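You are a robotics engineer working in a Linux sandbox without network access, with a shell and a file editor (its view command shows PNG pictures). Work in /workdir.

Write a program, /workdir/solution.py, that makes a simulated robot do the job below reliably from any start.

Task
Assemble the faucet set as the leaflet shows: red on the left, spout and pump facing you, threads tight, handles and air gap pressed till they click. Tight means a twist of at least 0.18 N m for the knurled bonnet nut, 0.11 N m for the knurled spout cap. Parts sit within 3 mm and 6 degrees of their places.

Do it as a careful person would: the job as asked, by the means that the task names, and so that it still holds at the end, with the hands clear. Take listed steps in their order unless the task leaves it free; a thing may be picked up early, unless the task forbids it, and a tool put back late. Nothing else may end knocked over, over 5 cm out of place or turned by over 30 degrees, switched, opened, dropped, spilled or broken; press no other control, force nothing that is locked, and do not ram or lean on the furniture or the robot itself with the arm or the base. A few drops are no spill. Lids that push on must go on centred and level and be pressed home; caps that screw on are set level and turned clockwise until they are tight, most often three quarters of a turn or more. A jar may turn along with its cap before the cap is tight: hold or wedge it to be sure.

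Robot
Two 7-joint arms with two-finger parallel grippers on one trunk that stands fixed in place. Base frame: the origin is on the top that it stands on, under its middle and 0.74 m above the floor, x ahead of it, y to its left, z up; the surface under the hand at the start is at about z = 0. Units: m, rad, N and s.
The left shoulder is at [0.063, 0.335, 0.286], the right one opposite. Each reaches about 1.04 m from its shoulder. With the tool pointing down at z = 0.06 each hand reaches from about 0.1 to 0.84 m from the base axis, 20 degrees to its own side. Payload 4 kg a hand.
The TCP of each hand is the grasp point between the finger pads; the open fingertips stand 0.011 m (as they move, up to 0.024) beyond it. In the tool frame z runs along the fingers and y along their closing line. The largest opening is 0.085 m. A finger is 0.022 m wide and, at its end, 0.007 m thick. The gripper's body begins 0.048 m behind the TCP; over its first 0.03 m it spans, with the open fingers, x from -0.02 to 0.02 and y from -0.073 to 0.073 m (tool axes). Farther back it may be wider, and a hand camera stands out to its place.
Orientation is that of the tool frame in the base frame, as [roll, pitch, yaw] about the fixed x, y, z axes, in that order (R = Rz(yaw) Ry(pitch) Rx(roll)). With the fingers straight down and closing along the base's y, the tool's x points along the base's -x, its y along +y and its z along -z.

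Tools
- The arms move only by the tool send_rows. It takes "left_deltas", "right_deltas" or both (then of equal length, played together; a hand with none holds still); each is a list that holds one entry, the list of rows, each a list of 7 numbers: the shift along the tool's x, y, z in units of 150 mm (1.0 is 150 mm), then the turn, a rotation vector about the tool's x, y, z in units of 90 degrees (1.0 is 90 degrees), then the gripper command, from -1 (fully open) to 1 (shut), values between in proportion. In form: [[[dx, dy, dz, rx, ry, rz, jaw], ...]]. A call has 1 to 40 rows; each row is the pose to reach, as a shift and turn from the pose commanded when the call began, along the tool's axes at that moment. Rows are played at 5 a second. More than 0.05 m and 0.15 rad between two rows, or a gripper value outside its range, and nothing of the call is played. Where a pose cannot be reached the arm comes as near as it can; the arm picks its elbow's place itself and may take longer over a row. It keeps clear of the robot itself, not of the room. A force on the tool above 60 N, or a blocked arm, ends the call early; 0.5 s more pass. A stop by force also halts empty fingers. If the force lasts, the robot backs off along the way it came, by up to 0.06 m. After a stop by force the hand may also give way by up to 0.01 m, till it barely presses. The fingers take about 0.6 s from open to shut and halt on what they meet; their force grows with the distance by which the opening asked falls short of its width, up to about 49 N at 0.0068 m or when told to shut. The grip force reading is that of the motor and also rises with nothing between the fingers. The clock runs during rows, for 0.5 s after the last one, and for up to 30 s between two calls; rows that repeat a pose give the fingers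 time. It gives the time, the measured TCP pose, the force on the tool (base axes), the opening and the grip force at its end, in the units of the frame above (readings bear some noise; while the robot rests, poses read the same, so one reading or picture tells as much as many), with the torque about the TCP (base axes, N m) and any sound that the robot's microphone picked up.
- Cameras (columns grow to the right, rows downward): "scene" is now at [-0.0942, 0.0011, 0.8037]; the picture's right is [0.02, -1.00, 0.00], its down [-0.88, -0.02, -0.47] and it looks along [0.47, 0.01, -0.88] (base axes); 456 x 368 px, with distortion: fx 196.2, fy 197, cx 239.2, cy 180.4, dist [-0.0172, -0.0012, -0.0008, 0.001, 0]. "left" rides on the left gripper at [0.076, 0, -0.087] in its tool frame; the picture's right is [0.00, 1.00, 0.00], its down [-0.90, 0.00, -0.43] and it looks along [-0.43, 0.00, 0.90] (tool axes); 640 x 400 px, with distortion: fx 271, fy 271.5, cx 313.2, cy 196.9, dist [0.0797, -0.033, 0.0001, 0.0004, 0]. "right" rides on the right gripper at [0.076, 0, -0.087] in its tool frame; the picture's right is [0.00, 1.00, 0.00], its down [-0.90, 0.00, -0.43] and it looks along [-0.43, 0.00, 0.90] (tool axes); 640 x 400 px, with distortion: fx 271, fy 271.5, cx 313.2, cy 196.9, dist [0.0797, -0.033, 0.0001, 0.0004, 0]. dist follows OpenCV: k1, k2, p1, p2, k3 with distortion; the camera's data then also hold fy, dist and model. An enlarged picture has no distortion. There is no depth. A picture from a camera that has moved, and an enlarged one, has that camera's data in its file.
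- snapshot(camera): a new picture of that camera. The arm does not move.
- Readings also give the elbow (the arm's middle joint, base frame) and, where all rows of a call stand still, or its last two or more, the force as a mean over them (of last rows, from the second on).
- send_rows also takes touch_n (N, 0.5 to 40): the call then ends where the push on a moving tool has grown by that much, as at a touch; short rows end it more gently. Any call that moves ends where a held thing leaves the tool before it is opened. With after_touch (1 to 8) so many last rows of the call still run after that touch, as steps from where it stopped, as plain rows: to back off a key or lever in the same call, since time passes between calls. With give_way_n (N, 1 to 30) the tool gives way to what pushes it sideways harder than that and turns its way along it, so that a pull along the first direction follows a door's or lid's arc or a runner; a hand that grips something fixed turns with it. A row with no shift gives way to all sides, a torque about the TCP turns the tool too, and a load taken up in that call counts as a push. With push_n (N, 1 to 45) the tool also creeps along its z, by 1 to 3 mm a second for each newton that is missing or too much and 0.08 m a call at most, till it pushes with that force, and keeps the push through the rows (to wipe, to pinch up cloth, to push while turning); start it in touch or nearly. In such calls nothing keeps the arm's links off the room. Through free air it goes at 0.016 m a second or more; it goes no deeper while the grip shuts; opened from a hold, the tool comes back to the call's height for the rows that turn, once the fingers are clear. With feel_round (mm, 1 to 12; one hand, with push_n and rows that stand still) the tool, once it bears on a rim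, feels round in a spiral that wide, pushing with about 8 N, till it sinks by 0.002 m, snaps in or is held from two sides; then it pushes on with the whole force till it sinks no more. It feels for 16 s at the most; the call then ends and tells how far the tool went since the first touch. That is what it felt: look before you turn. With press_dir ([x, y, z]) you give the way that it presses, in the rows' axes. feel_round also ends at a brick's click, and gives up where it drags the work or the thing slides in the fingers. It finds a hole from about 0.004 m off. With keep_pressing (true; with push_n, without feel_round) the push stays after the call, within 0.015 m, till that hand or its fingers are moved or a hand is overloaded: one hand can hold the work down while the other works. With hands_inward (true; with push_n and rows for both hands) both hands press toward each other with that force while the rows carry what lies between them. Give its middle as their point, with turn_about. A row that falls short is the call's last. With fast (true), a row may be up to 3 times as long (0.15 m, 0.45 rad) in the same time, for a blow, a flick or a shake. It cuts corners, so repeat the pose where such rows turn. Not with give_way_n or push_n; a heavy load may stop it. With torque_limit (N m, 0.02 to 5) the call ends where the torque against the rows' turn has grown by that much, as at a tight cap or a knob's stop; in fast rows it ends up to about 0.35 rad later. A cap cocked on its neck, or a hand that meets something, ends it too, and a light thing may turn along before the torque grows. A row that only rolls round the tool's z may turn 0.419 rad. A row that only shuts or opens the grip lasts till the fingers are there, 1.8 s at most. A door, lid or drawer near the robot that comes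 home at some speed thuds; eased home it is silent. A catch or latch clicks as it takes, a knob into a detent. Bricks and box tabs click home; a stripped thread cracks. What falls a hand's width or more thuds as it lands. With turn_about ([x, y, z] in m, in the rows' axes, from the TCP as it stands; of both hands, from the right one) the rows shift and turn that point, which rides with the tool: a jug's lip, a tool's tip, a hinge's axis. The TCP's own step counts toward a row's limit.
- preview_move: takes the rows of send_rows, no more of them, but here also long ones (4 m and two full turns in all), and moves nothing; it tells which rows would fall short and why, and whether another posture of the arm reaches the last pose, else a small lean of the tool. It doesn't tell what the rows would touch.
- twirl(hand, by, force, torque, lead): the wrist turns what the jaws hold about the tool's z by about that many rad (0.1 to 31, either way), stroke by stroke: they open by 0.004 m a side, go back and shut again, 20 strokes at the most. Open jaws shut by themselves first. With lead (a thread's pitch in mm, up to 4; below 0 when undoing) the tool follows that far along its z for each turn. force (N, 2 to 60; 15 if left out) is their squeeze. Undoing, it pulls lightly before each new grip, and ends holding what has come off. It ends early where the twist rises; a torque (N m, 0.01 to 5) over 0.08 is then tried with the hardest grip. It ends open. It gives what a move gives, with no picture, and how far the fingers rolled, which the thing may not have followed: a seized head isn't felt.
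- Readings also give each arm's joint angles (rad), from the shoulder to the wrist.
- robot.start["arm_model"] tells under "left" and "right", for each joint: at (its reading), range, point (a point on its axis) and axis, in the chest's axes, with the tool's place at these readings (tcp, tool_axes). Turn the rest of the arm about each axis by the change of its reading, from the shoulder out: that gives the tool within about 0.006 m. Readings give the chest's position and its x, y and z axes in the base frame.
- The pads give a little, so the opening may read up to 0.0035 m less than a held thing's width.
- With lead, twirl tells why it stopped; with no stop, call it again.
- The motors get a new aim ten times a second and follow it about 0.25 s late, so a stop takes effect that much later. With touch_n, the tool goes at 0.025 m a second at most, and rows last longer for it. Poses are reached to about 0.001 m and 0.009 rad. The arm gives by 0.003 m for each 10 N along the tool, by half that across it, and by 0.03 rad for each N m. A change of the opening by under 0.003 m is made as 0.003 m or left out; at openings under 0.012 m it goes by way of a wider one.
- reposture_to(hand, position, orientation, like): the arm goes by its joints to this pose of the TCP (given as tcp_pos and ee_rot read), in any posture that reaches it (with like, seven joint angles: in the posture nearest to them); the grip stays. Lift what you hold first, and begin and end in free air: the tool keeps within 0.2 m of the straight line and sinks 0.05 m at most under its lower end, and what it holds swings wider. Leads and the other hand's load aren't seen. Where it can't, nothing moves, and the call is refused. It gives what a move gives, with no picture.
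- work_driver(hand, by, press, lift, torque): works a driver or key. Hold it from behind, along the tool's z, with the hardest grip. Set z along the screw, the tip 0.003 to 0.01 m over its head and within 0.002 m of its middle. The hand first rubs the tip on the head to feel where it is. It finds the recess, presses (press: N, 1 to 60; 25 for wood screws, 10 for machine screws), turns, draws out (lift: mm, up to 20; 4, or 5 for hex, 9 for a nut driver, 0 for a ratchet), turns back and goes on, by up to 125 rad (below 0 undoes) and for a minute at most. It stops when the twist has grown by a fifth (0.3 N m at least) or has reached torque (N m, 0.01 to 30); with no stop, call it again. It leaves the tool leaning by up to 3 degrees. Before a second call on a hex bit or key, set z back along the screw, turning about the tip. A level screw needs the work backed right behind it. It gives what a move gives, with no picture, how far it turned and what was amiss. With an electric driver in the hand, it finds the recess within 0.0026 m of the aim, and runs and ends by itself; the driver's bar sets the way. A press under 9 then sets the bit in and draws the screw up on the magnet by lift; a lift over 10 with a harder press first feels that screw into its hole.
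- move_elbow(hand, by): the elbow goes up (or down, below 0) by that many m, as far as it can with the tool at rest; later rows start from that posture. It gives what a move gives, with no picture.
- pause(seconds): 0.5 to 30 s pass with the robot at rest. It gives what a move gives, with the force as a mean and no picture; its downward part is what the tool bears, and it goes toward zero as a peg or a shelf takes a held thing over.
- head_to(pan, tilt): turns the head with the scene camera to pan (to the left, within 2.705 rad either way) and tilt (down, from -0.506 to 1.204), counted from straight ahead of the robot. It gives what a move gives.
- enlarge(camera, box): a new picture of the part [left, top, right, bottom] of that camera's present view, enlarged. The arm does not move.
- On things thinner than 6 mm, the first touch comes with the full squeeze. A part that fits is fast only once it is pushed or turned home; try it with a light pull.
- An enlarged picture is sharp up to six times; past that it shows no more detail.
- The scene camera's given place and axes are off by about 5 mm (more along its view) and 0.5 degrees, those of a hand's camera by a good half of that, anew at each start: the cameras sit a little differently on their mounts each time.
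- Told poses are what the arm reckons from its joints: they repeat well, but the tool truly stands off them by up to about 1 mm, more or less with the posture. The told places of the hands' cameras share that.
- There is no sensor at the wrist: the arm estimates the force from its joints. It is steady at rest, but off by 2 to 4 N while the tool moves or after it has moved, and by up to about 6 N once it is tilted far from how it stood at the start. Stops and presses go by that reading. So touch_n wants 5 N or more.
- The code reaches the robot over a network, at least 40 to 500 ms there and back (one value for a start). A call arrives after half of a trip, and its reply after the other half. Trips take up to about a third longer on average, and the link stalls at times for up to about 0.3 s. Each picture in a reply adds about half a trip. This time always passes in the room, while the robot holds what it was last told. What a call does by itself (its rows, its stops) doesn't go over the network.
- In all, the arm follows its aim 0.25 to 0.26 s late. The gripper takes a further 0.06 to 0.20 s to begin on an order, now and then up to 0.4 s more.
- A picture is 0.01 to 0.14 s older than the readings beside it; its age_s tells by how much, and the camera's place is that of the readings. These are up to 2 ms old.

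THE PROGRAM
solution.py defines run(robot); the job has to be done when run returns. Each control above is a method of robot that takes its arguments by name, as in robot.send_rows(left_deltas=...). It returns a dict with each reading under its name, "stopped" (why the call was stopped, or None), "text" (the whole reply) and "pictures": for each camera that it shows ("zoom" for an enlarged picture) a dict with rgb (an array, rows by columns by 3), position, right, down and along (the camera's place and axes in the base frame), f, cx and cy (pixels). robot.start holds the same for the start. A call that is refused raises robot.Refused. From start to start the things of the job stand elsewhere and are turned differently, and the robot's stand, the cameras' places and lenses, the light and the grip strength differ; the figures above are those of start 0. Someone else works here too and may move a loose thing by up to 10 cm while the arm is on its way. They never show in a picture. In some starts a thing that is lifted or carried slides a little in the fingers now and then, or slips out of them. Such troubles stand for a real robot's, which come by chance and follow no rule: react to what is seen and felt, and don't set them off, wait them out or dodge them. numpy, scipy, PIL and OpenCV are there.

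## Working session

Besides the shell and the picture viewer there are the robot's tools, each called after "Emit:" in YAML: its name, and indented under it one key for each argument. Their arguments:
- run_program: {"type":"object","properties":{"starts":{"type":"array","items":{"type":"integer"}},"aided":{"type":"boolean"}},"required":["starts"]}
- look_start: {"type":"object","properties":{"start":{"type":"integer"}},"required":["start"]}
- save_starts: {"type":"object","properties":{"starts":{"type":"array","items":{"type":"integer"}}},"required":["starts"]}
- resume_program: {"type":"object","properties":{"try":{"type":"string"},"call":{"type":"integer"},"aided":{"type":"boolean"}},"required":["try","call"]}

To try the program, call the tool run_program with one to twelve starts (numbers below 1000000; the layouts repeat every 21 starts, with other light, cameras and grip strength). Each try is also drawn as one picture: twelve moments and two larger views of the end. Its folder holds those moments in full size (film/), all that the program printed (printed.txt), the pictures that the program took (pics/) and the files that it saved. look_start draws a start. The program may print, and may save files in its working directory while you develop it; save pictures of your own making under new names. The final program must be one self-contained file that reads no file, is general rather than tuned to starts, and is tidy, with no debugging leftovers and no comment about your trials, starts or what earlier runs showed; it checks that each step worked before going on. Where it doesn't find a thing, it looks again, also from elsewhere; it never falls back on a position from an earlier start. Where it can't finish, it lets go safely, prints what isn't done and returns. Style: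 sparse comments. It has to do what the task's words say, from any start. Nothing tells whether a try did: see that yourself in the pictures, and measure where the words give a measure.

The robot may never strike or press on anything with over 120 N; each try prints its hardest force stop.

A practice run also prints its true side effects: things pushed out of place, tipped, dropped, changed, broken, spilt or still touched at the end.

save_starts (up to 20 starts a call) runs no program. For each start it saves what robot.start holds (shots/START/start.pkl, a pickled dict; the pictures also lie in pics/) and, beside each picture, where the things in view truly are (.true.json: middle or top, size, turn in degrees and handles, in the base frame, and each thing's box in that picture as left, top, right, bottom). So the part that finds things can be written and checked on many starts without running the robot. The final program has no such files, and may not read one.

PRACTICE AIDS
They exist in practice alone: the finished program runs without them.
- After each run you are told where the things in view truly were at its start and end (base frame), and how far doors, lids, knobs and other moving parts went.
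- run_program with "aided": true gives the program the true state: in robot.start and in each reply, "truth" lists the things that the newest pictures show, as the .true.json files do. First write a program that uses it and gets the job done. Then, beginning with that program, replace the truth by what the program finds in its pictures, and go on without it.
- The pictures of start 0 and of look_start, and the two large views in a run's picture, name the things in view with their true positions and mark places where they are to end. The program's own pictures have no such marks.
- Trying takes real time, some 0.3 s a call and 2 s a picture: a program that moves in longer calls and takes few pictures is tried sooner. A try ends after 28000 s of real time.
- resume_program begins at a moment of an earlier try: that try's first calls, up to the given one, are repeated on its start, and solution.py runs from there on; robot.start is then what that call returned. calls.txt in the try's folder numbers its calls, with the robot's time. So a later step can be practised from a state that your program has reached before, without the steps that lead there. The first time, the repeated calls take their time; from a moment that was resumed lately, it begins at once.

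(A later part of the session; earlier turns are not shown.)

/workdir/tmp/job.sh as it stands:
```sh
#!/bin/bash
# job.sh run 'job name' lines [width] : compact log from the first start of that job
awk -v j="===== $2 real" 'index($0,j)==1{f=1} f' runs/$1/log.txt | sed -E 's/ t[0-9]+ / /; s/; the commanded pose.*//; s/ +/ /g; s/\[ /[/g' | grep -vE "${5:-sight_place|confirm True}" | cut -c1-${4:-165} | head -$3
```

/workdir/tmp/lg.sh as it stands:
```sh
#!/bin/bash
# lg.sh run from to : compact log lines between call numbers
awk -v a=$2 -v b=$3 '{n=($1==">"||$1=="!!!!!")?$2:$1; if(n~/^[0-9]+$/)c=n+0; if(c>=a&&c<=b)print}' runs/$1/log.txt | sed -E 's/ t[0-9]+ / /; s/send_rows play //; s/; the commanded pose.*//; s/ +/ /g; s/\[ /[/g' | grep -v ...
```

Emit:
run_program:
  starts: [124,125,129,130,132,138,141,142,143,128,133,136]
  aided: true

```text
start 124: the program ran to its end; ended at 4514 s after 1988 calls; force stops 0; side effects: none; picture: runs/024_start124/film.png
truly, at the start (base frame, m): hot cartridge middle [0.244, 0.072, 0.032], turned -154.0 degrees; cold cartridge middle [0.464, -0.107, 0.032], turned -31.0 degrees; deck plate middle [0.147, -0.092, 0.01], turned 61.0 degrees; swivel spout middle [0.436, -0.485, 0.056], turned -90.0 degrees; soap pump collar middle [0.471, -0.039, 0.018], turned 139.0 degrees; soap pump middle [0.509, 0.355, 0.009], turned 173.0 degrees; knurled bonnet nut middle [0.562, 0.336, 0.009], turned 122.0 degrees; hot faucet handle middle [0.49, 0.148, 0.034], turned -120.0 degrees; cold faucet handle middle [0.426, -0.415, 0.034], turned -77.0 degrees; knurled spout cap middle [0.38, -0.668, 0.012], turned 49.0 degrees; air gap cap middle [0.284, 0.298, 0.009], turned -145.0 degrees; air gap cover middle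 [0.186, -0.332, 0.023], turned -17.0 degrees; leaflet middle [0.672, -0.131, 0.133], turned -82.0 degrees
truly, at the end (base frame, m): cold cartridge middle [0.365, -0.201, 0.126], turned -106.0 degrees; deck plate middle [0.365, -0.101, 0.094], turned -89.0 degrees; swivel spout middle [0.283, -0.1, 0.151], turned -90.0 degrees; soap pump collar middle [0.36, 0.072, 0.095], turned -113.0 degrees; soap pump middle [0.382, 0.082, 0.114], turned 123.0 degrees; knurled bonnet nut middle [0.365, 0.0, 0.12], turned 153.0 degrees; hot faucet handle middle [0.365, 0.0, 0.139], turned 0.0 degrees; cold faucet handle middle [0.365, -0.201, 0.139], turned -90.0 degrees; knurled spout cap middle [0.365, -0.1, 0.181], turned -139.0 degrees; air gap cap middle [0.365, -0.278, 0.115], turned -40.0 degrees; air gap cover middle [0.365, -0.278, 0.111], turned 29.0 degrees
soap pump: it does not sit right
soap pump: there is no way to take it
LATE
real 4174 sim 4514 ['pump collar', 'soap pump']

start 125: the program ran to its end; ended at 1347 s after 615 calls; force stops 0; side effects: none; picture: runs/024_start125/film.png
truly, at the start (base frame, m): hot cartridge middle [0.502, 0.518, 0.032], turned 159.0 degrees; cold cartridge middle [0.244, -0.309, 0.032], turned 177.0 degrees; deck plate middle [0.2, -0.055, 0.01], turned 92.0 degrees; swivel spout middle [0.436, -0.335, 0.056], turned -90.0 degrees; soap pump collar middle [0.195, 0.539, 0.018], turned 157.0 degrees; soap pump middle [0.48, 0.445, 0.009], turned -113.0 degrees; knurled bonnet nut middle [0.65, 0.393, 0.009], turned -57.0 degrees; hot faucet handle middle [0.471, 0.285, 0.034], turned 129.0 degrees; knurled bonnet nut middle [0.355, -0.467, 0.009], turned 180.0 degrees; cold faucet handle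 middle [0.619, -0.199, 0.034], turned -103.0 degrees; knurled spout cap middle [0.22, -0.247, 0.012], turned 137.0 degrees; air gap cap middle [0.279, 0.42, 0.009], turned 92.0 degrees; air gap cover middle [0.476, -0.235, 0.023], turned -129.0 degrees
truly, at the end (base frame, m): hot cartridge middle [0.365, 0.15, 0.126], turned 128.0 degrees; cold cartridge middle [0.366, -0.05, 0.126], turned 176.0 degrees; deck plate middle [0.366, 0.049, 0.094], turned 90.0 degrees; swivel spout middle [0.283, 0.051, 0.151], turned -91.0 degrees; soap pump collar middle [0.364, 0.229, 0.084], turned 176.0 degrees; soap pump middle [0.334, 0.229, 0.082], turned -91.0 degrees; knurled bonnet nut middle [0.365, 0.15, 0.12], turned -169.0 degrees; hot faucet handle middle [0.365, 0.15, 0.139], turned 0.0 degrees; knurled bonnet nut middle [0.365, -0.05, 0.12], turned -62.0 degrees; cold faucet handle middle [0.366, -0.05, 0.139], turned 0.0 degrees; knurled spout cap middle [0.365, 0.05, 0.181], turned -156.0 degrees; air gap cap middle [0.365, -0.128, 0.115], turned -58.0 degrees; air gap cover middle [0.365, -0.128, 0.111], turned -84.0 degrees
real 1502 sim 1347 []

start 129: the program ran to its end; ended at 1574 s after 626 calls; force stops 0; side effects: none; picture: runs/024_start129/film.png
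truly, at the start (base frame, m): hot cartridge middle [0.222, 0.248, 0.032], turned -68.0 degrees; cold cartridge middle [0.221, -0.231, 0.032], turned 65.0 degrees; deck plate middle [0.224, 0.071, 0.01], turned -86.0 degrees; swivel spout middle [0.436, -0.335, 0.056], turned -90.0 degrees; soap pump collar middle [0.185, 0.436, 0.018], turned -165.0 degrees; soap pump middle [0.47, 0.435, 0.058], turned -90.0 degrees; hot faucet handle middle [0.421, 0.339, 0.034], turned 54.0 degrees; knurled bonnet nut middle [0.464, 0.058, 0.009], turned -3.0 degrees; cold faucet handle middle [0.443, -0.197, 0.034], turned -109.0 degrees; knurled spout cap middle [0.069, -0.161, 0.012], turned -148.0 degrees; air gap cap middle [0.402, 0.574, 0.009], turned 11.0 degrees; air gap cover middle [0.165, -0.156, 0.023], turned 55.0 degrees; pocket screw box middle [0.5, 0.61, 0.038], turned 5.0 degrees; leaflet middle [0.685, 0.052, 0.133], turned -90.0 degrees
truly, at the end (base frame, m): deck plate middle [0.366, 0.051, 0.094], turned -91.0 degrees; swivel spout middle [0.283, 0.05, 0.151], turned -90.0 degrees; soap pump collar middle [0.364, 0.228, 0.084], turned -155.0 degrees; soap pump middle [0.334, 0.228, 0.082], turned -90.0 degrees; hot faucet handle middle [0.365, 0.15, 0.139], turned -90.0 degrees; knurled bonnet nut middle [0.365, 0.15, 0.12], turned -60.0 degrees; cold faucet handle middle [0.366, -0.05, 0.139], turned 180.0 degrees; knurled spout cap middle [0.365, 0.05, 0.181], turned 172.0 degrees; air gap cap middle [0.365, -0.128, 0.115], turned -78.0 degrees; air gap cover middle [0.365, -0.128, 0.111], turned -6.0 degrees
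real 1640 sim 1573 []

start 130: the program ran to its end; ended at 1507 s after 678 calls; force stops 0; side effects: none; picture: runs/024_start130/film.png
truly, at the start (base frame, m): hot cartridge middle [0.418, 0.287, 0.032], turned 19.0 degrees; cold cartridge middle [0.156, -0.345, 0.032], turned 144.0 degrees; deck plate middle [0.226, -0.014, 0.01], turned -77.0 degrees; swivel spout middle [0.436, -0.385, 0.056], turned -90.0 degrees; soap pump collar middle [0.176, 0.248, 0.018], turned 154.0 degrees; soap pump middle [0.47, 0.385, 0.058], turned -90.0 degrees; knurled bonnet nut middle [0.174, 0.165, 0.009], turned 0.0 degrees; hot faucet handle middle [0.504, 0.148, 0.034], turned -13.0 degrees; knurled bonnet nut middle [0.082, -0.133, 0.009], turned 42.0 degrees; cold faucet handle middle [0.485, -0.278, 0.034], turned -19.0 degrees; knurled spout cap middle [0.468, -0.467, 0.012], turned -160.0 degrees; air gap cap middle [0.232, 0.323, 0.009], turned -75.0 degrees; air gap cover middle [0.205, -0.522, 0.023], turned -53.0 degrees
truly, at the end (base frame, m): hot cartridge middle [0.364, 0.1, 0.126], turned -26.0 degrees; deck plate middle [0.366, 0.0, 0.094], turned 90.0 degrees; swivel spout middle [0.283, 0.001, 0.151], turned -90.0 degrees; soap pump collar middle [0.365, 0.179, 0.084], turned -96.0 degrees; soap pump middle [0.335, 0.179, 0.082], turned -90.0 degrees; hot faucet handle middle [0.364, 0.1, 0.139], turned 0.0 degrees; cold faucet handle middle [0.365, -0.1, 0.139], turned 0.0 degrees; knurled spout cap middle [0.365, 0.0, 0.181], turned 114.0 degrees; air gap cap middle [0.365, -0.178, 0.115], turned 149.0 degrees; air gap cover middle [0.365, -0.178, 0.111], turned 67.0 degrees
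cold handle: it slipped out of the fingers
real 1694 sim 1507 []

start 132: the program ran to its end; ended at 1795 s after 819 calls; force stops 0; side effects: none; picture: runs/024_start132/film.png
truly, at the start (base frame, m): hot cartridge middle [0.29, 0.447, 0.032], turned 19.0 degrees; cold cartridge middle [0.457, -0.101, 0.032], turned 113.0 degrees; deck plate middle [0.456, 0.103, 0.01], turned -88.0 degrees; swivel spout middle [0.436, -0.335, 0.056], turned -90.0 degrees; soap pump collar middle [0.202, 0.206, 0.018], turned 27.0 degrees; soap pump middle [0.505, 0.487, 0.009], turned 64.0 degrees; knurled bonnet nut middle [0.197, 0.282, 0.009], turned -115.0 degrees; hot faucet handle middle [0.472, 0.317, 0.034], turned 90.0 degrees; knurled bonnet nut middle [0.275, -0.405, 0.009], turned -114.0 degrees; cold faucet handle middle [0.435, -0.218, 0.034], turned 106.0 degrees; knurled spout cap middle [0.178, -0.391, 0.012], turned -168.0 degrees; air gap cap middle [0.396, 0.555, 0.009], turned -21.0 degrees; air gap cover middle [0.239, -0.289, 0.023], turned 123.0 degrees; leaflet middle [0.607, -0.004, 0.133], turned -91.0 degrees
truly, at the end (base frame, m): hot cartridge middle [0.365, 0.15, 0.126], turned -53.0 degrees; cold cartridge middle [0.365, -0.05, 0.126], turned 114.0 degrees; deck plate middle [0.366, 0.05, 0.094], turned 90.0 degrees; swivel spout middle [0.283, 0.051, 0.151], turned -91.0 degrees; soap pump collar middle [0.364, 0.229, 0.084], turned -94.0 degrees; soap pump middle [0.334, 0.23, 0.082], turned -91.0 degrees; hot faucet handle middle [0.365, 0.15, 0.139], turned -90.0 degrees; cold faucet handle middle [0.365, -0.05, 0.139], turned -90.0 degrees; knurled spout cap middle [0.365, 0.05, 0.181], turned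 -18.0 degrees; air gap cap middle [0.365, -0.128, 0.115], turned 23.0 degrees; air gap cover middle [0.365, -0.128, 0.111], turned 123.0 degrees
spout cap: it does not sit right
real 1964 sim 1795 []

start 138: the program ran to its end; ended at 1653 s after 700 calls; force stops 0; side effects: none; picture: runs/024_start138/film.png
truly, at the start (base frame, m): hot cartridge middle [0.482, 0.438, 0.032], turned -28.0 degrees; cold cartridge middle [0.635, -0.212, 0.032], turned 138.0 degrees; deck plate middle [0.203, 0.156, 0.01], turned 114.0 degrees; swivel spout middle [0.436, -0.385, 0.056], turned -90.0 degrees; soap pump collar middle [0.564, 0.464, 0.018], turned 52.0 degrees; soap pump middle [0.47, 0.385, 0.058], turned -90.0 degrees; knurled bonnet nut middle [0.225, 0.47, 0.009], turned 67.0 degrees; hot faucet handle middle [0.462, 0.249, 0.034], turned 34.0 degrees; knurled bonnet nut middle [0.165, -0.234, 0.009], turned 135.0 degrees; cold faucet handle middle [0.449, -0.271, 0.034], turned 40.0 degrees; knurled spout cap middle [0.391, -0.555, 0.012], turned -173.0 degrees; air gap cap middle [0.631, 0.364, 0.009], turned 38.0 degrees; air gap cover middle [0.207, -0.401, 0.023], turned 167.0 degrees; leaflet middle [0.662, 0.072, 0.133], turned -94.0 degrees
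truly, at the end (base frame, m): hot cartridge middle [0.365, 0.1, 0.126], turned -149.0 degrees; cold cartridge middle [0.365, -0.099, 0.126], turned -117.0 degrees; deck plate middle [0.365, 0.001, 0.094], turned 89.0 degrees; swivel spout middle [0.283, 0.001, 0.151], turned -90.0 degrees; soap pump collar middle [0.364, 0.177, 0.084], turned 122.0 degrees; soap pump middle [0.334, 0.177, 0.082], turned -89.0 degrees; hot faucet handle middle [0.365, 0.1, 0.139], turned -90.0 degrees; cold faucet handle middle [0.365, -0.099, 0.139], turned -180.0 degrees; knurled spout cap middle [0.365, 0.0, 0.181], turned -17.0 degrees; air gap cap middle [0.365, -0.178, 0.115], turned -158.0 degrees; air gap cover middle [0.365, -0.178, 0.111], turned -178.0 degrees
pump collar: it does not go on
real 1795 sim 1653 []

start 141: the program ran to its end; ended at 4501 s after 1955 calls; force stops 3, the hardest at 78 N; side effects: none; picture: runs/024_start141/film.png
truly, at the start (base frame, m): hot cartridge middle [0.468, -0.199, 0.032], turned -37.0 degrees; cold cartridge middle [0.173, -0.307, 0.032], turned -95.0 degrees; deck plate middle [0.13, -0.168, 0.01], turned 37.0 degrees; swivel spout middle [0.436, -0.585, 0.056], turned -90.0 degrees; soap pump collar middle [0.338, 0.322, 0.018], turned -134.0 degrees; soap pump middle [0.483, 0.241, 0.009], turned 91.0 degrees; knurled bonnet nut middle [0.452, 0.143, 0.009], turned -120.0 degrees; hot faucet handle middle [0.439, 0.061, 0.034], turned -99.0 degrees; knurled bonnet nut middle [0.355, -0.686, 0.009], turned 50.0 degrees; cold faucet handle middle [0.478, -0.461, 0.034], turned -94.0 degrees; knurled spout cap middle [0.626, -0.477, 0.012], turned 4.0 degrees; air gap cap middle [0.195, 0.041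, 0.009], turned 109.0 degrees; air gap cover middle [0.38, -0.49, 0.023], turned -30.0 degrees; leaflet middle [0.652, -0.142, 0.133], turned -93.0 degrees
truly, at the end (base frame, m): hot cartridge middle [0.365, -0.1, 0.126], turned 98.0 degrees; cold cartridge middle [0.365, -0.301, 0.126], turned -65.0 degrees; deck plate middle [0.366, -0.201, 0.094], turned 90.0 degrees; swivel spout middle [0.282, -0.2, 0.151], turned -90.0 degrees; soap pump collar middle [0.338, 0.322, 0.018], turned -134.0 degrees; soap pump middle [0.483, 0.241, 0.009], turned 91.0 degrees; knurled bonnet nut middle [0.365, -0.1, 0.12], turned 1.0 degrees; hot faucet handle middle [0.439, 0.061, 0.034], turned -99.0 degrees; knurled bonnet nut middle [0.365, -0.3, 0.12], turned 39.0 degrees; cold faucet handle middle [0.478, -0.461, 0.034], turned -94.0 degrees; knurled spout cap middle [0.365, -0.2, 0.186], turned 176.0 degrees; air gap cap middle [0.195, 0.041, 0.009], turned 109.0 degrees; air gap cover middle [0.38, -0.49, 0.023], turned -30.0 degrees; leaflet middle [0.652, -0.142, 0.133], turned -93.0 degrees
spout cap: the arm met something on its way
spout cap: the arm met something on its way
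spout cap: it slipped out of the fingers
spout cap: there is no way to take it
LATE
real 3891 sim 4500 ['spout cap', 'hot handle', 'cold handle', 'air gap cap', 'pump collar', 'air gap cover', 'soap pump']

start 142: the program ran to its end; ended at 1376 s after 659 calls; force stops 0; side effects: none; picture: runs/024_start142/film.png
truly, at the start (base frame, m): hot cartridge middle [0.319, 0.462, 0.032], turned -55.0 degrees; cold cartridge middle [0.102, -0.191, 0.032], turned -18.0 degrees; deck plate middle [0.209, 0.066, 0.01], turned -102.0 degrees; swivel spout middle [0.436, -0.285, 0.056], turned -90.0 degrees; soap pump collar middle [0.251, 0.491, 0.018], turned 86.0 degrees; soap pump middle [0.494, 0.456, 0.009], turned -54.0 degrees; knurled bonnet nut middle [0.219, 0.361, 0.009], turned -70.0 degrees; hot faucet handle middle [0.464, 0.259, 0.034], turned 13.0 degrees; knurled bonnet nut middle [0.256, -0.425, 0.009], turned -142.0 degrees; cold faucet handle middle [0.461, -0.144, 0.034], turned 10.0 degrees; knurled spout cap middle [0.376, -0.175, 0.012], turned -101.0 degrees; air gap cap middle [0.326, 0.574, 0.009], turned 69.0 degrees; air gap cover middle [0.242, -0.35, 0.023], turned 7.0 degrees; leaflet middle [0.662, 0.059, 0.133], turned -79.0 degrees; cabinet screw box middle [0.52, -0.46, 0.038], turned -6.0 degrees
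truly, at the end (base frame, m): hot cartridge middle [0.365, 0.2, 0.126], turned -99.0 degrees; deck plate middle [0.366, 0.1, 0.094], turned -90.0 degrees; swivel spout middle [0.283, 0.101, 0.151], turned -91.0 degrees; soap pump collar middle [0.364, 0.278, 0.084], turned 114.0 degrees; soap pump middle [0.333, 0.279, 0.082], turned -90.0 degrees; hot faucet handle middle [0.365, 0.2, 0.139], turned 90.0 degrees; cold faucet handle middle [0.366, 0.0, 0.139], turned -89.0 degrees; knurled spout cap middle [0.365, 0.1, 0.181], turned 112.0 degrees; air gap cap middle [0.365, -0.078, 0.115], turned 54.0 degrees; air gap cover middle [0.365, -0.078, 0.111], turned 68.0 degrees
cold handle: the fingers did not get it
real 1601 sim 1376 []

start 143: the program ran to its end; ended at 1310 s after 614 calls; force stops 0; side effects: none; picture: runs/024_start143/film.png
truly, at the start (base frame, m): hot cartridge middle [0.509, 0.3, 0.032], turned -9.0 degrees; cold cartridge middle [0.409, -0.257, 0.032], turned -13.0 degrees; deck plate middle [0.166, -0.143, 0.01], turned -136.0 degrees; swivel spout middle [0.386, -0.435, 0.056], turned -90.0 degrees; soap pump collar middle [0.137, 0.053, 0.018], turned -102.0 degrees; soap pump middle [0.463, 0.361, 0.009], turned 108.0 degrees; knurled bonnet nut middle [0.403, -0.014, 0.009], turned 47.0 degrees; hot faucet handle middle [0.523, 0.197, 0.034], turned -111.0 degrees; knurled bonnet nut middle [0.46, -0.167, 0.009], turned -8.0 degrees; cold faucet handle middle [0.423, -0.337, 0.034], turned -115.0 degrees; air gap cap middle [0.343, 0.213, 0.009], turned -14.0 degrees; air gap cover middle [0.317, -0.553, 0.023], turned 134.0 degrees; cabinet screw box middle [0.47, -0.61, 0.038], turned -6.0 degrees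; silicone tube middle [0.67, -0.63, 0.145], turned -90.0 degrees; leaflet middle [0.622, -0.111, 0.133], turned -98.0 degrees
truly, at the end (base frame, m): hot cartridge middle [0.315, 0.05, 0.126], turned -53.0 degrees; cold cartridge middle [0.315, -0.15, 0.126], turned 123.0 degrees; deck plate middle [0.314, -0.051, 0.094], turned 90.0 degrees; swivel spout middle [0.233, -0.05, 0.151], turned -90.0 degrees; soap pump collar middle [0.315, 0.129, 0.084], turned -55.0 degrees; soap pump middle [0.284, 0.128, 0.082], turned -89.0 degrees; knurled bonnet nut middle [0.315, -0.15, 0.12], turned 64.0 degrees; hot faucet handle middle [0.315, 0.05, 0.139], turned 0.0 degrees; knurled bonnet nut middle [0.315, 0.05, 0.12], turned 20.0 degrees; cold faucet handle middle [0.315, -0.15, 0.139], turned -90.0 degrees; knurled spout cap middle [0.315, -0.05, 0.181], turned -71.0 degrees; air gap cap middle [0.315, -0.228, 0.115], turned -164.0 degrees; air gap cover middle [0.315, -0.228, 0.111], turned -46.0 degrees
real 1462 sim 1310 []

start 128: the program ran to its end; ended at 1505 s after 683 calls; force stops 0; side effects: none; picture: runs/024_start128/film.png
truly, at the start (base frame, m): hot cartridge middle [0.261, 0.059, 0.032], turned 86.0 degrees; cold cartridge middle [0.491, -0.577, 0.032], turned -38.0 degrees; deck plate middle [0.224, -0.105, 0.01], turned -81.0 degrees; swivel spout middle [0.436, -0.485, 0.056], turned -90.0 degrees; soap pump collar middle [0.212, 0.268, 0.018], turned -80.0 degrees; soap pump middle [0.475, 0.292, 0.009], turned 126.0 degrees; knurled bonnet nut middle [0.372, 0.47, 0.009], turned -79.0 degrees; hot faucet handle middle [0.473, 0.174, 0.034], turned 159.0 degrees; knurled bonnet nut middle [0.112, -0.216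, 0.009], turned -10.0 degrees; cold faucet handle middle [0.492, -0.354, 0.034], turned -1.0 degrees; knurled spout cap middle [0.389, -0.6, 0.012], turned -74.0 degrees; air gap cap middle [0.422, 0.356, 0.009], turned 38.0 degrees; air gap cover middle [0.191, -0.335, 0.023], turned 20.0 degrees; cabinet screw box middle [0.52, -0.66, 0.038], turned -6.0 degrees
truly, at the end (base frame, m): deck plate middle [0.366, -0.099, 0.094], turned -90.0 degrees; swivel spout middle [0.283, -0.099, 0.151], turned -90.0 degrees; soap pump collar middle [0.364, 0.077, 0.084], turned 144.0 degrees; soap pump middle [0.333, 0.078, 0.082], turned -91.0 degrees; knurled bonnet nut middle [0.365, -0.2, 0.12], turned 112.0 degrees; hot faucet handle middle [0.365, 0.0, 0.139], turned -180.0 degrees; cold faucet handle middle [0.365, -0.2, 0.139], turned -1.0 degrees; knurled spout cap middle [0.365, -0.1, 0.181], turned 69.0 degrees; air gap cap middle [0.365, -0.278, 0.115], turned -22.0 degrees; air gap cover middle [0.365, -0.278, 0.111], turned 20.0 degrees
real 1670 sim 1505 []

start 133: the program ran to its end; ended at 2651 s after 1503 calls; force stops 0; side effects: none; picture: runs/024_start133/film.png
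truly, at the start (base frame, m): hot cartridge middle [0.184, 0.05, 0.032], turned -1.0 degrees; cold cartridge middle [0.476, -0.285, 0.032], turned 126.0 degrees; deck plate middle [0.182, -0.111, 0.01], turned -93.0 degrees; swivel spout middle [0.386, -0.435, 0.056], turned -90.0 degrees; soap pump collar middle [0.075, 0.214, 0.018], turned -45.0 degrees; soap pump middle [0.462, 0.389, 0.009], turned 158.0 degrees; knurled bonnet nut middle [0.22, 0.441, 0.009], turned 45.0 degrees; hot faucet handle middle [0.375, 0.25, 0.034], turned -123.0 degrees; knurled bonnet nut middle [0.372, -0.499, 0.009], turned 48.0 degrees; cold faucet handle middle [0.461, -0.207, 0.034], turned 37.0 degrees; knurled spout cap middle [0.422, -0.367, 0.012], turned -134.0 degrees; air gap cap middle [0.087, 0.042, 0.009], turned -144.0 degrees; air gap cover middle [0.566, -0.445, 0.023], turned -123.0 degrees; leaflet middle [0.628, -0.018, 0.133], turned -88.0 degrees
truly, at the end (base frame, m): cold cartridge middle [0.314, -0.15, 0.126], turned 96.0 degrees; deck plate middle [0.315, -0.051, 0.094], turned 90.0 degrees; swivel spout middle [0.233, -0.049, 0.151], turned -90.0 degrees; soap pump collar middle [0.32, 0.13, 0.095], turned 94.0 degrees; soap pump middle [0.293, 0.126, 0.106], turned -79.0 degrees; hot faucet handle middle [0.315, 0.05, 0.139], turned -90.0 degrees; cold faucet handle middle [0.314, -0.15, 0.139], turned -90.0 degrees; knurled spout cap middle [0.315, -0.05, 0.181], turned 19.0 degrees; air gap cover middle [0.315, -0.228, 0.111], turned -48.0 degrees
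soap pump: the arm did not get there
soap pump: the arm did not get there
soap pump: the arm did not get there
soap pump: the arm did not get there
soap pump: the arm did not get there
soap pump: it does not sit right
soap pump: there is no way to take it
soap pump: the arm did not get there
soap pump: the arm did not get there
Not done, since it gave up on the soap pump: soap pump, last look
real 2758 sim 2651 ['pump collar', 'soap pump']

start 136: the program ran to its end; ended at 1764 s after 690 calls; force stops 0; side effects: none; picture: runs/024_start136/film.png
truly, at the start (base frame, m): hot cartridge middle [0.225, 0.331, 0.032], turned 32.0 degrees; cold cartridge middle [0.221, -0.34, 0.032], turned -45.0 degrees; deck plate middle [0.23, -0.04, 0.01], turned 51.0 degrees; swivel spout middle [0.436, -0.385, 0.056], turned -90.0 degrees; soap pump collar middle [0.355, 0.502, 0.018], turned -10.0 degrees; soap pump middle [0.479, 0.538, 0.009], turned -90.0 degrees; knurled bonnet nut middle [0.097, 0.16, 0.009], turned 136.0 degrees; hot faucet handle middle [0.587, 0.313, 0.034], turned -121.0 degrees; knurled bonnet nut middle [0.225, -0.262, 0.009], turned 122.0 degrees; cold faucet handle middle [0.446, -0.263, 0.034], turned -176.0 degrees; knurled spout cap middle [0.59, -0.28, 0.012], turned 60.0 degrees; air gap cap middle [0.609, 0.464, 0.009], turned -51.0 degrees; air gap cover middle [0.358, -0.522, 0.023], turned 89.0 degrees; leaflet middle [0.654, 0.006, 0.133], turned -92.0 degrees
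truly, at the end (base frame, m): deck plate middle [0.366, 0.001, 0.094], turned 90.0 degrees; swivel spout middle [0.283, 0.0, 0.151], turned -90.0 degrees; soap pump collar middle [0.364, 0.177, 0.084], turned 34.0 degrees; soap pump middle [0.334, 0.178, 0.082], turned -90.0 degrees; hot faucet handle middle [0.364, 0.1, 0.139], turned 90.0 degrees; cold faucet handle middle [0.365, -0.1, 0.139], turned 0.0 degrees; knurled spout cap middle [0.365, 0.0, 0.181], turned 124.0 degrees; air gap cap middle [0.365, -0.178, 0.115], turned 69.0 degrees; air gap cover middle [0.365, -0.178, 0.111], turned -47.0 degrees
real 1820 sim 1764 []
```

```bash
cd /workdir; tmp/job.sh 024_start124 'soap pump' 60 175 'sight_place|confirm True'
```

```text
===== soap pump real 1571
 > 591 reposture_to jump travel 
610 approach left w14 open 28 tilt 0 cost 14.2 4.3 seats False at [481.9 365.1 31.6] slide [0. 0. 0.]
612 reach_in miss [0.2 0.1 0. ]
616 load w13.5 moved [0.1 1.2 -0. ] [-0.1 0.5 0.4] like 0.84 0.97 0.97 w7.3 #0 err[1.7 1. 0. ] lean 89/90
620 load w13.5 moved [0. 0. 0.] [0. 0. 0.] like 0.88 0.94 0.97 w8.4 #0 err[1.9 0.5 -0.6] lean 90/91
 > 621 send_rows play line stopped in row 23 (left hand): touch
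623 lay_down 
638 approach left w26 open 40 tilt 8 cost 13.0 0.0 seats True at [636.7 209.5 29.2] slide [0. 0. 0.]
640 reach_in miss [-0.2 -0.2 -0.7]
644 load w25.5 moved [-0.5 1.7 -0.6] [-4.2 -0.6 0.4] like 0.90 0.97 0.97 w9.6 #2 / 0.91 0.98 0.97 w9.7 #0 err[1.5 0.5 -2.3] lean 90/90
649 load w25.5 moved [0. -1.4 0.4] [-0.1 0.6 -0.2] like 0.90 0.57 0.97 w9.3 #2 / 0.86 0.57 0.97 w9.3 #0 err[-1.6 -0.9 -0.6] lean 1/1
653 load w25.5 moved [0. -0. 0.] [0. 0. 0.] like 0.83 0.61 0.97 w8.5 #0 err[-1.4 -0.4 -0.3] lean 0/1
 feel went [1.1 0.8 -67.6] tip 97.6 foot 39.6 F [-1.5 1.3 -6.6] [28. 130. 67.]
 > 656 send_rows play line stopped in row 9 (left hand): touch
 feel went [0.7 0.1 -9.1] tip 88.5 foot 30.6 F [-2. 1.3 -5.9] [22. 127. 58.]
658 load w25.5 moved [-0. -0.1 -1.2] [-0.4 -0.8 -0.3] like 0.88 1.00 0.76 w8.5 #2 / 0.89 1.00 0.76 w8.5 #0 err[-0. 0.4 0.2] lean 1/1
658 sink True tilt 90 off [1.4 1.7 -8.3] F [-1.7 1.1 -6.5] TRUE [-14. 206. 86.] yaw -154.0 tilt 1 z [0.032, 0.141]
661 duck tilt 90 tcp z 113
669 inspect False like 0.37 0.61 1.00 w-0.3 #0 / 0.41 0.63 1.00 w0.1 #0 / 0.42 0.63 1.00 w0.2 #0 off [0.2 0.6 -0.1] lean 0.1 yaw -66.9 TRUE [17. 182. 114.] yaw 123.0 tilt 31 z
677 inspect False like 0.51 0.68 0.48 w1.9 #3 / 0.39 0.83 0.09 w-0.2 #0 off [0.8 0.2 0.2] lean 0.0 yaw 90.3 TRUE [-5. 172. 95.] yaw -113.0 tilt 35 z [0.067, 0.124]
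!!!!! 677 soap pump it does not sit right
===== soap pump real 1748
===== pump collar real 1748
686 confirm False like 0.49 0.78 1.00 w0.7 #0 / 0.52 0.69 1.00 w1.1 #0 / 0.58 0.55 1.00 w2.2 #0 err[5.4 6. -11. ] lean 0/35
712 seek pump collar [344.3 -117. 103.9] err[-33.7 -188.9 8.9] lean 90/35
716 confirm False like 0.68 1.00 1.00 w2.5 #3 / 0.54 1.00 1.00 w1.1 #0 / 0.70 0.99 0.99 w2.4 #0 err[-33.7 -188.9 8.9] lean 90/35
 > 720 reposture_to jump travel 
 > 726 reposture_to jump travel 
747 seek pump collar [358.4 57.9 96.1] err[11.6 -3.7 7.6] lean 69/35
 > 752 reposture_to jump travel 
753 confirm False like 0.39 0.57 1.00 w0.3 #0 / 0.42 0.74 1.00 w0.7 #0 / 0.50 0.62 1.00 w1.4 #0 err[11.6 -3.7 7.6] lean 69/35
 > 763 reposture_to jump travel 
778 seek pump collar [571. -82.1 -0. ] err[211. -154.1 -77. ] lean 0/35
782 confirm False like 0.43 0.65 1.00 w0.7 #0 / 0.41 0.79 1.00 w0.5 #0 / 0.48 0.58 1.00 w1.8 #0 err[211. -154.1 -77. ] lean 0/35
814 seek pump collar [705.5 441.3 -0.1] err[345.5 369.3 -77.1] lean 0/35
821 confirm False like 0.54 0.51 1.00 w1.6 #3 / 0.39 0.65 1.00 w0.2 #0 / 0.62 0.58 1.00 w2.9 #0 err[345.5 369.3 -77.1] lean 0/35
 > 825 reposture_to jump travel 
 > 874 preview_move overlook scans left hand would fall short: row 25, 26, 27, 28, 29, 30, 31, 32, 33, 34, 35, 36, 37, 38, 39 (row 25: the arm would meet the robot's body; sho
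 > 875 preview_move overlook scans left hand would fall short: row 25, 26, 27, 28, 29, 30, 31, 32 (row 25: the arm would meet the robot's body; short by 0.051 m and 0.262 rad;
 > 876 preview_move overlook scans left hand would fall short: row 21, 22, 23, 24, 25, 26, 27, 28, 29, 30 (row 21: the arm would meet the robot's body; short by 0.006 m and 0.
 > 877 preview_move overlook scans left hand would fall short: row 27, 28, 29, 30, 31, 32, 33, 34, 35 (row 27: the arm would meet the robot's body; short by 0.03 m and 0.524 r
 > 878 preview_move overlook scans left hand would fall short: row 27, 28, 29, 30, 31, 32, 33, 34, 35 (row 27: the arm would meet the robot's body; short by 0.018 m and 0.332 
 > 881 preview_move overlook scans left hand would fall short: row 24, 25, 26, 27, 28, 29, 30, 31, 32, 33, 34, 35, 36, 37, 38 (row 24: the arm would meet the robot's body; sho
 > 882 preview_move overlook scans left hand would fall short: row 24, 25, 26, 27, 28, 29, 30, 31 (row 24: the arm would meet the robot's body; short by 0.051 m and 0.244 rad;
 > 883 preview_move overlook scans left hand would fall short: row 19, 20, 21, 22, 23, 24, 25, 26, 27 (row 19: the arm would meet the robot's body; short by 0.032 m and 0.209 
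 > 884 preview_move overlook scans left hand would fall short: row 26, 27, 28, 29, 30, 31, 32, 33, 34 (row 26: the arm would meet the robot's body; short by 0.025 m and 0.454 
 > 885 preview_move overlook scans left hand would fall short: row 25, 26, 27, 28, 29, 30, 31, 32, 33, 34 (row 25: the arm would meet the robot's body; short by 0.014 m and 0.
 > 888 preview_move overlook scans left hand would fall short: row 22, 23, 24, 25, 26, 27, 28, 29, 30, 31, 32, 33, 34, 35, 36 (row 22: the arm would meet the robot's body; sho
 > 889 preview_move overlook scans left hand would fall short: row 17, 18, 19, 20, 21, 22, 23, 24, 25 (row 17: the arm would meet the robot's body; short by 0.031 m and 0.209 
 > 890 preview_move overlook scans left hand would fall short: row 24, 25, 26, 27, 28, 29, 30, 31, 32, 33 (row 24: the arm would meet the robot's body; short by 0.022 m and 0.
 > 891 preview_move overlook scans left hand would fall short: row 15, 16, 17, 18, 19, 20, 21, 22, 23 (row 15: the arm would meet the robot's body; short by 0.014 m and 0.052 
 > 892 preview_move overlook scans left hand would fall short: row 25, 26, 27, 28, 29, 30, 31, 32, 33 (row 25: the arm would meet the robot's body; short by 0.025 m and 0.454 
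 > 895 preview_move overlook scans left hand would fall short: row 22, 23, 24, 25, 26, 27, 28, 29, 30, 31, 32, 33, 34, 35, 36 (row 22: the arm would meet the robot's body; sho
 > 896 preview_move overlook scans left hand would fall short: row 16, 17, 18, 19, 20, 21, 22, 23, 24 (row 16: the arm would meet the robot's body; short by 0.027 m and 0.175 
 > 897 preview_move overlook scans left hand would fall short: row 24, 25, 26, 27, 28, 29, 30, 31, 32, 33 (row 24: the arm would meet the robot's body; short by 0.022 m and 0.
 > 898 preview_move overlook scans left hand would fall short: row 15, 16, 17, 18, 19, 20, 21, 22, 23 (row 15: the arm would meet the robot's body; short by 0.015 m and 0.052 
 > 899 preview_move overlook scans left hand would fall short: row 25, 26, 27, 28, 29, 30, 31, 32, 33 (row 25: the arm would meet the robot's body; short by 0.028 m and 0.506 
 > 902 reposture_to jump travel 
 > 904 reposture_to jump travel 
```

```bash
cd /workdir && tmp/job.sh 024_start141 'spout cap' 70 200 'sight_place'
```

```text
===== spout cap real 913
280 confirm True like 0.94 1.00 1.00 w6.9 #2 / 0.39 0.33 1.00 w-0.6 #0 / 0.34 0.41 1.00 w-0.8 #0 err[2.9 -2.8 0.1] lean 2/0
284 confirm True like 0.93 0.98 1.00 w6.6 #0 / 0.39 0.33 1.00 w-0.5 #0 / 0.24 0.21 0.95 w-1.2 #0 err[3.1 -2.2 -0. ] lean 0/0
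284 approach right w36 open 50 tilt 0 cost 0.3 0.0 seats True at [629.1 -479.2 25.3] slide [0. 0. 0.]
286 reach_in miss [0.2 0.1 0.1]
290 load w36.7 moved [-1.4 -2. -0.8] [0.8 18.1 -0.2] like 0.65 1.00 0.96 w1.7 #3 / 0.71 1.00 0.95 w2.2 #0 err[4.1 0.1 0.6] lean 18/0
294 load w36.7 moved [5.6 1.4 0.2] [-0.9 -16.6 -0.3] like 0.92 1.00 0.99 w4.4 #4 / 0.94 1.00 0.99 w4.7 #0 err[1.9 1. -0.8] lean 16/18
298 load w36.7 moved [0.9 0.3 -3.6] [0.1 -1.8 0. ] like 0.95 0.99 1.00 w4.3 #2 / 0.95 0.98 1.00 w4.3 #0 err[3.2 1.9 4.1] lean 2/2
302 load w36.7 moved [-0.2 -0.2 -0.3] [0.1 0.2 -0. ] like 0.97 0.98 0.99 w5.0 #1 err[2.8 2.2 3.6] lean 0/0
 > 304 send_rows play line stopped in row 7 (right hand): touch
 feel went [2.2 2.5 -7.7] tip 175.5 foot 178.0 F [2.6 0.7 0.7] [-10. -3. 10.]
 push went [0. 0. 0.] tip 175.5 foot 178.0 F [2.7 -0.3 7.5] [-11. -14. 10.]
306 load w36.4 moved [1. 0.2 0.3] [-0.1 -0.1 0. ] like 1.00 0.98 0.99 w4.8 #1 err[3. 2.1 3.6] lean 0/0
365 peck True
 > 366 send_rows play line stopped in row 3 (right hand): touch
 feel went [-0.1 0. 0. ] tip 174.5 foot 176.7 F [0.9 1. 1.1] [-22. 0. 14.]
 push went [0.1 0. -0.1] tip 174.4 foot 176.6 F [-1.5 0.2 8.2] [-21. 4. 11.]
368 load w36.0 moved [0. 0. -0.] [0. 0. 0.] like 0.99 0.98 0.99 w5.0 #0 err[2.6 1.7 2.6] lean 1/0
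435 peck True
 > 436 send_rows play line stopped in row 3 (right hand): touch
 feel went [0. 0. 0.] tip 173.4 foot 175.7 F [0.9 2.4 1.9] [-47. 9. -6.]
 push went [0. 0. 0.] tip 173.4 foot 175.7 F [-0.8 1.7 9.2] [-45. 18. -7.]
438 load w36.0 moved [-0.3 0.2 -1. ] [-0. -1.1 0. ] like 0.99 0.97 0.99 w5.0 #1 err[2.4 1.5 2.7] lean 0/0
440 load w36.4 moved [1.3 -0.2 1.6] [0. 0.3 -0. ] like 0.99 0.97 0.99 w4.9 #1 err[2.8 2. 3.6] lean 0/0
440 sink False tilt 1 off [2.5 1.3 8.7] F [9.6 6.3 -33. ] TRUE [0. -0. 186.] yaw 174.0 tilt 0 z [0.174, 0.198]
 > 443 send_rows play line stopped in row 2 (right hand): the force on the tool passed its limit at 69 N (the readings are from after the stop)
!!!!! 443 spout cap the arm met something on its way
 > 446 send_rows play line stopped in row 2 (right hand): the force on the tool passed its limit at 78 N (the readings are from after the stop)
 > 449 send_rows play line stopped in row 2 (right hand): the force on the tool passed its limit at 63 N (the readings are from after the stop)
459 inspect False like 0.00 1.00 1.00 w-0.2 #0 / 0.00 0.98 1.00 w-0.2 #0 off [0. 0. 5.] lean 0.0 yaw 179.9 TRUE [0. -0. 186.] yaw 176.0 tilt 0 z [0.174, 0.198]
===== spout cap real 1441
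 > 489 reposture_to jump travel 
 > 493 preview_move overlook scans left hand would fall short: row 15, 16, 17 (row 15: the arm would meet the robot's body; short by 0.008 m and 0.017 rad; another posture of the arm reaches the last 
 > 494 preview_move overlook scans left hand would fall short: row 19, 20 (row 19: the arm would meet the robot's body; short by 0.067 m and 0.14 rad; another posture of the arm reaches the last pose)
 > 495 preview_move overlook scans left hand would fall short: row 29, 30 (row 29: the arm would meet the robot's body; short by 0.038 m and 0.122 rad; another posture of the arm reaches the last pose
 > 496 preview_move overlook scans left hand would fall short: row 21 (row 21: the arm would meet the robot's body; short by 0.049 m and 0.122 rad; another posture of the arm reaches the last pose)
 > 497 preview_move overlook scans left hand would fall short: row 26, 27, 28 (row 26: the arm would meet the robot's body; short by 0.02 m and 0.035 rad; another posture of the arm reaches the last p
 > 500 preview_move overlook scans left hand would fall short: row 15, 16, 17 (row 15: the arm would meet the robot's body; short by 0.007 m and 0.017 rad; another posture of the arm reaches the last 
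 > 501 preview_move overlook scans left hand would fall short: row 19, 20 (row 19: the arm would meet the robot's body; short by 0.068 m and 0.157 rad; another posture of the arm reaches the last pose
 > 502 preview_move overlook scans left hand would fall short: row 27, 28 (row 27: the arm would meet the robot's body; short by 0.038 m and 0.122 rad; another posture of the arm reaches the last pose
 > 503 preview_move overlook scans left hand would fall short: row 19, 20 (row 19: the arm would meet the robot's body; short by 0.01 m and 0.017 rad; another posture of the arm reaches the last pose)
 > 504 preview_move overlook scans left hand would fall short: row 27, 28, 29 (row 27: the arm would meet the robot's body; short by 0.033 m and 0.052 rad; another posture of the arm reaches the last 
 > 507 preview_move overlook scans left hand would fall short: row 16, 17 (row 16: the arm would meet the robot's body; short by 0.078 m and 0.175 rad; another posture of the arm reaches the last pose
 > 508 preview_move overlook scans left hand would fall short: row 19, 20 (row 19: the arm would meet the robot's body; short by 0.066 m and 0.157 rad; another posture of the arm reaches the last pose
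 > 509 preview_move overlook scans left hand would fall short: row 27, 28 (row 27: the arm would meet the robot's body; short by 0.038 m and 0.122 rad; another posture of the arm reaches the last pose
 > 510 preview_move overlook scans left hand would fall short: row 38, 39 (row 38: the arm would meet the robot's body; short by 0.042 m and 0.105 rad; another posture of the arm reaches the last pose
 > 511 preview_move overlook scans left hand would fall short: row 27, 28, 29 (row 27: the arm would meet the robot's body; short by 0.021 m and 0.035 rad; another posture of the arm reaches the last 
 > 514 preview_move overlook scans left hand would fall short: row 17, 18 (row 17: the arm would meet the robot's body; short by 0.073 m and 0.175 rad; another posture of the arm reaches the last pose
 > 515 preview_move overlook scans left hand would fall short: row 19, 20 (row 19: the arm would meet the robot's body; short by 0.068 m and 0.157 rad; another posture of the arm reaches the last pose
 > 516 preview_move overlook scans left hand would fall short: row 27, 28 (row 27: the arm would meet the robot's body; short by 0.038 m and 0.122 rad; another posture of the arm reaches the last pose
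 > 517 preview_move overlook scans left hand would fall short: row 38, 39 (row 38: the arm would meet the robot's body; short by 0.042 m and 0.105 rad; another posture of the arm reaches the last pose
 > 518 preview_move overlook scans left hand would fall short: row 27, 28, 29 (row 27: the arm would meet the robot's body; short by 0.033 m and 0.052 rad; another posture of the arm reaches the last 
 > 521 reposture_to jump travel it found no way there; nothing moved
 > 526 preview_move overlook scans right hand would fall short: row 16, 17, 18, 19, 20, 21 (row 16: the arm would meet the robot's body; short by 0.017 m and 0.367 rad; another posture of the arm reac
 > 527 preview_move overlook scans right hand would fall short: row 18, 19, 20, 21, 22 (row 18: the arm would meet the robot's body; short by 0.011 m and 0.157 rad; another posture of the arm reaches 
 > 528 preview_move overlook scans right hand would fall short: row 17, 18, 19, 20, 21, 22 (row 17: the arm would meet the robot's body; short by 0.006 m and 0.035 rad; another posture of the arm reac
 > 529 preview_move overlook scans right hand would fall short: row 21, 22, 23, 24, 25, 26 (row 21: the arm would meet the robot's body; short by 0.022 m and 0.803 rad; another posture of the arm reac
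 > 530 preview_move overlook scans right hand would fall short: row 23, 24, 25, 26, 27, 28, 29 (row 23: the arm would meet the robot's body; short by 0.008 m and 0.192 rad; another posture of the arm 
 > 533 preview_move overlook scans right hand would fall short: row 27, 28, 29, 30, 31, 32, 33, 34, 35, 36, 37, 38 (row 27: the arm would meet the robot's body; short by 0.014 m and 0.332 rad; another
 > 534 preview_move overlook scans right hand would fall short: row 20, 21, 22, 23, 24 (row 20: the arm would meet the robot's body; short by 0.043 m and 0.925 rad; another posture of the arm reaches 
 > 535 preview_move overlook scans right hand would fall short: row 25, 26, 27, 28, 29, 30 (row 25: the arm would meet the robot's body; short by 0.021 m and 0.646 rad; another posture of the arm reac
 > 536 preview_move overlook scans right hand would fall short: row 21, 22, 23, 24, 25, 26 (row 21: the arm would meet the robot's body; short by 0.043 m and 0.75 rad; another posture of the arm reach
 > 537 preview_move overlook scans right hand would fall short: row 28, 29, 30, 31, 32, 33, 34 (row 28: the arm would meet the robot's body; short by 0.008 m and 0.192 rad; another posture of the arm 
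 > 540 preview_move overlook scans right hand would fall short: row 21, 22, 23, 24, 25, 26 (row 21: the arm would meet the robot's body; short by 0.015 m and 0.157 rad; another posture of the arm reac
 > 541 preview_move overlook scans right hand would fall short: row 26, 27, 28, 29, 30, 31 (row 26: the arm would meet the robot's body; short by 0.019 m and 0.506 rad; another posture of the arm reac
 > 542 preview_move overlook scans right hand would fall short: row 14, 15, 16, 17, 18, 19, 20, 21 (row 14: the arm would meet the robot's body; short by 0.007 m and 0.122 rad; another posture of the 
 > 543 preview_move overlook scans right hand would fall short: row 22, 23, 24, 25, 26, 27, 28 (row 22: the arm would meet the robot's body; short by 0.007 m and 0.052 rad; another posture of the arm 
 > 544 preview_move overlook scans right hand would fall short: row 31, 32, 33, 34, 35, 36, 37 (row 31: the arm would meet the robot's body; short by 0.008 m and 0.192 rad; another posture of the arm 
 > 547 preview_move overlook scans right hand would fall short: row 21, 22, 23, 24, 25, 26 (row 21: the arm would meet the robot's body; short by 0.014 m and 0.157 rad; another posture of the arm reac
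 > 548 preview_move overlook scans right hand would fall short: row 27, 28, 29, 30, 31, 32 (row 27: the arm would meet the robot's body; short by 0.021 m and 0.611 rad; another posture of the arm reac
```

```bash
cd /workdir && sed -i 's/"${5:-sight_place|confirm True}"/"preview_move|${5:-sight_place|confirm True}"/' tmp/job.sh && sed -i 's/"${4:-XXXX}"/"preview_move|${4:-XXXX}"/' tmp/lg.sh && tmp/job.sh 024_start133 'soap pump' 50 175 'sight_place|confirm True'; sed -n '654,664p' runs/024_start124/calls.txt | cut -c1-220
```

```text
===== soap pump real 1383
542 approach left w7 open 14 tilt 38 cost 7.1 2.3 seats False at [495. 427.1 30. ] slide [0. 0. 0.]
544 reach_in miss [-0.3 -0.2 -0.5]
548 load w8.0 moved [0.1 -1.5 1.1] [-0.9 -1.1 0.4] like 0.86 0.99 0.89 w7.3 #2 / 0.86 0.99 0.89 w7.3 #0 err[-0.7 -0.9 -0.6] lean 90/90
 > 549 send_rows play line left hand out of reach, approached as far as the arm can: row 10 (row 10: joint 6 at its end (1 is at the shoulder); short by 0.022 m and 0.0 rad)
 > 594 reposture_to jump travel it found no way there; nothing moved
!!!!! 594 soap pump the arm did not get there
 > 595 send_rows play line left hand out of reach, approached as far as the arm can: row 1 (row 1: joint 6 at its end (1 is at the shoulder); short by 0.017 m and 0.0 rad)
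 > 632 reposture_to jump travel it found no way there; nothing moved
 > 633 send_rows play line left hand out of reach, approached as far as the arm can: row 1 (row 1: joint 6 at its end (1 is at the shoulder); short by 0.016 m and 0.0 rad)
 > 678 reposture_to jump travel it found no way there; nothing moved
 > 679 send_rows play line left hand out of reach, approached as far as the arm can: row 1 (row 1: joint 6 at its end (1 is at the shoulder); short by 0.015 m and 0.0 rad)
 > 724 reposture_to jump travel it found no way there; nothing moved
 > 725 send_rows play line left hand out of reach, approached as far as the arm can: row 1 (row 1: joint 6 at its end (1 is at the shoulder); short by 0.011 m and 0.017 rad)
 > 770 reposture_to jump travel it found no way there; nothing moved
 > 771 send_rows play line left hand out of reach, approached as far as the arm can: row 1 (row 1: joint 6 at its end (1 is at the shoulder); short by 0.008 m and 0.017 rad)
 > 775 send_rows play line left hand out of reach, approached as far as the arm can: row 1 (row 1: joint 6 at its end (1 is at the shoulder); short by 0.004 m and 0.0 rad)
784 load w8.0 moved [-0.2 1.6 0.5] [-0.9 -0.8 1.4] like 0.95 0.99 0.90 w8.7 #1 err[0.1 -0.2 -0.7] lean 90/91
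 > 785 send_rows play line stopped in row 23 (left hand): touch
787 lay_down 
===== soap pump real 1566
795 approach left w26 open 40 tilt 15 cost 7.5 0.0 seats True at [587. 321.1 28.7] slide [0. 0. 0.]
797 reach_in miss [0.4 -0.1 -0.2]
801 load w25.5 moved [0.4 -0.6 0.4] [0.1 0.2 -0.2] like 0.91 0.99 0.73 w7.1 #0 err[-0.6 1.1 0.2] lean 90/90
805 load w25.5 moved [1. -0.5 0.5] [0.3 0.2 -0.3] like 0.89 0.92 0.74 w6.5 #1 err[-0.9 -0. 0.3] lean 0/0
809 load w25.5 moved [-0. -0. 0.] [0. 0. 0.] like 0.86 0.88 0.74 w6.2 #0 err[-0.8 0.6 0.6] lean 0/0
 feel went [0.9 -0.2 -67.5] tip 105.4 foot 40.6 F [2. 2.7 1.6] [15. 4. 7.]
 feel went [0.2 -0.3 -11.1] tip 94.3 foot 29.6 F [2.3 3.5 7.1] [22. 12. 25.]
814 load w25.5 moved [9.3 -0.7 -2.2] [-0.2 35. -1.7] like 0.48 0.71 0.45 w0.5 #5 / 0.48 0.71 0.44 w0.4 #0 err[8.4 14.6 -5.6] lean 35/1
814 sink True tilt 76 off [27.2 39.9 -5.2] F [2.4 3.5 7.1] TRUE [-26. 193. 84.] yaw -120.0 tilt 1 z [0.029, 0.139]
817 duck tilt 76 tcp z 115
825 inspect False like 0.37 0.98 1.00 w-0.1 #0 / 0.39 0.97 1.00 w0.1 #0 / 0.40 0.97 1.00 w0.1 #0 off [-1.2 0.6 -0.1] lean 0.2 yaw -23.4 TRUE [-22. 176. 106.] yaw -79.0 tilt 25
 > 829 reposture_to jump travel 
834 inspect False like 0.48 0.94 0.47 w1.3 #3 / 0.53 0.93 0.44 w1.6 #3 off [4.9 3.5 15.1] lean 8.4 yaw 134.2 TRUE [5. 180. 95.] yaw 94.0 tilt 28 z [0.068, 0.122]
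!!!!! 834 soap pump it does not sit right
===== soap pump real 1641
===== pump collar real 1641
843 confirm False like 0.39 0.87 1.00 w0.1 #0 / 0.43 0.89 1.00 w0.5 #0 / 0.48 0.93 1.00 w1.8 #0 err[-4.5 -2.6 -11. ] lean 0/28
 > 860 reposture_to jump travel 
870 seek pump collar [427.7 -588.5 0. ] err[107.7 -718.5 -77. ] lean 0/28
 > 874 reposture_to jump travel 
875 confirm False like 0.15 1.00 1.00 w-1.3 #0 / 0.15 0.96 1.00 w-1.6 #0 / 0.39 1.00 1.00 w2.0 #0 err[107.7 -718.5 -77. ] lean 0/28
898 seek pump collar [321.7 138. 19.9] err[-13. -2.4 -75.1] lean 90/28
908 confirm False like 0.58 1.00 0.15 w1.2 #0 / 0.35 1.00 0.08 w0.1 #0 / 0.67 1.00 0.17 w1.6 #0 err[-24.5 -6. -75.1] lean 90/28
 > 922 reposture_to jump travel 
932 seek pump collar [314.7 135.5 12.1] err[-14.5 -8.6 -76.4] lean 69/28
!!!!! 952 pump collar there is no way to take it
!!!!! 952 soap pump there is no way to take it
===== soap pump real 1885
===== pump collar real 1885
654 1587.4 s enlarge
655 1594.5 s send_rows
656 1597.4 s send_rows
657 1598.6 s send_rows
658 1599.0 s enlarge
659 1600.9 s send_rows
660 1602.0 s send_rows
661 1603.5 s send_rows
662 1605.4 s send_rows
663 1606.0 s preview_move
664 1609.8 s send_rows
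```

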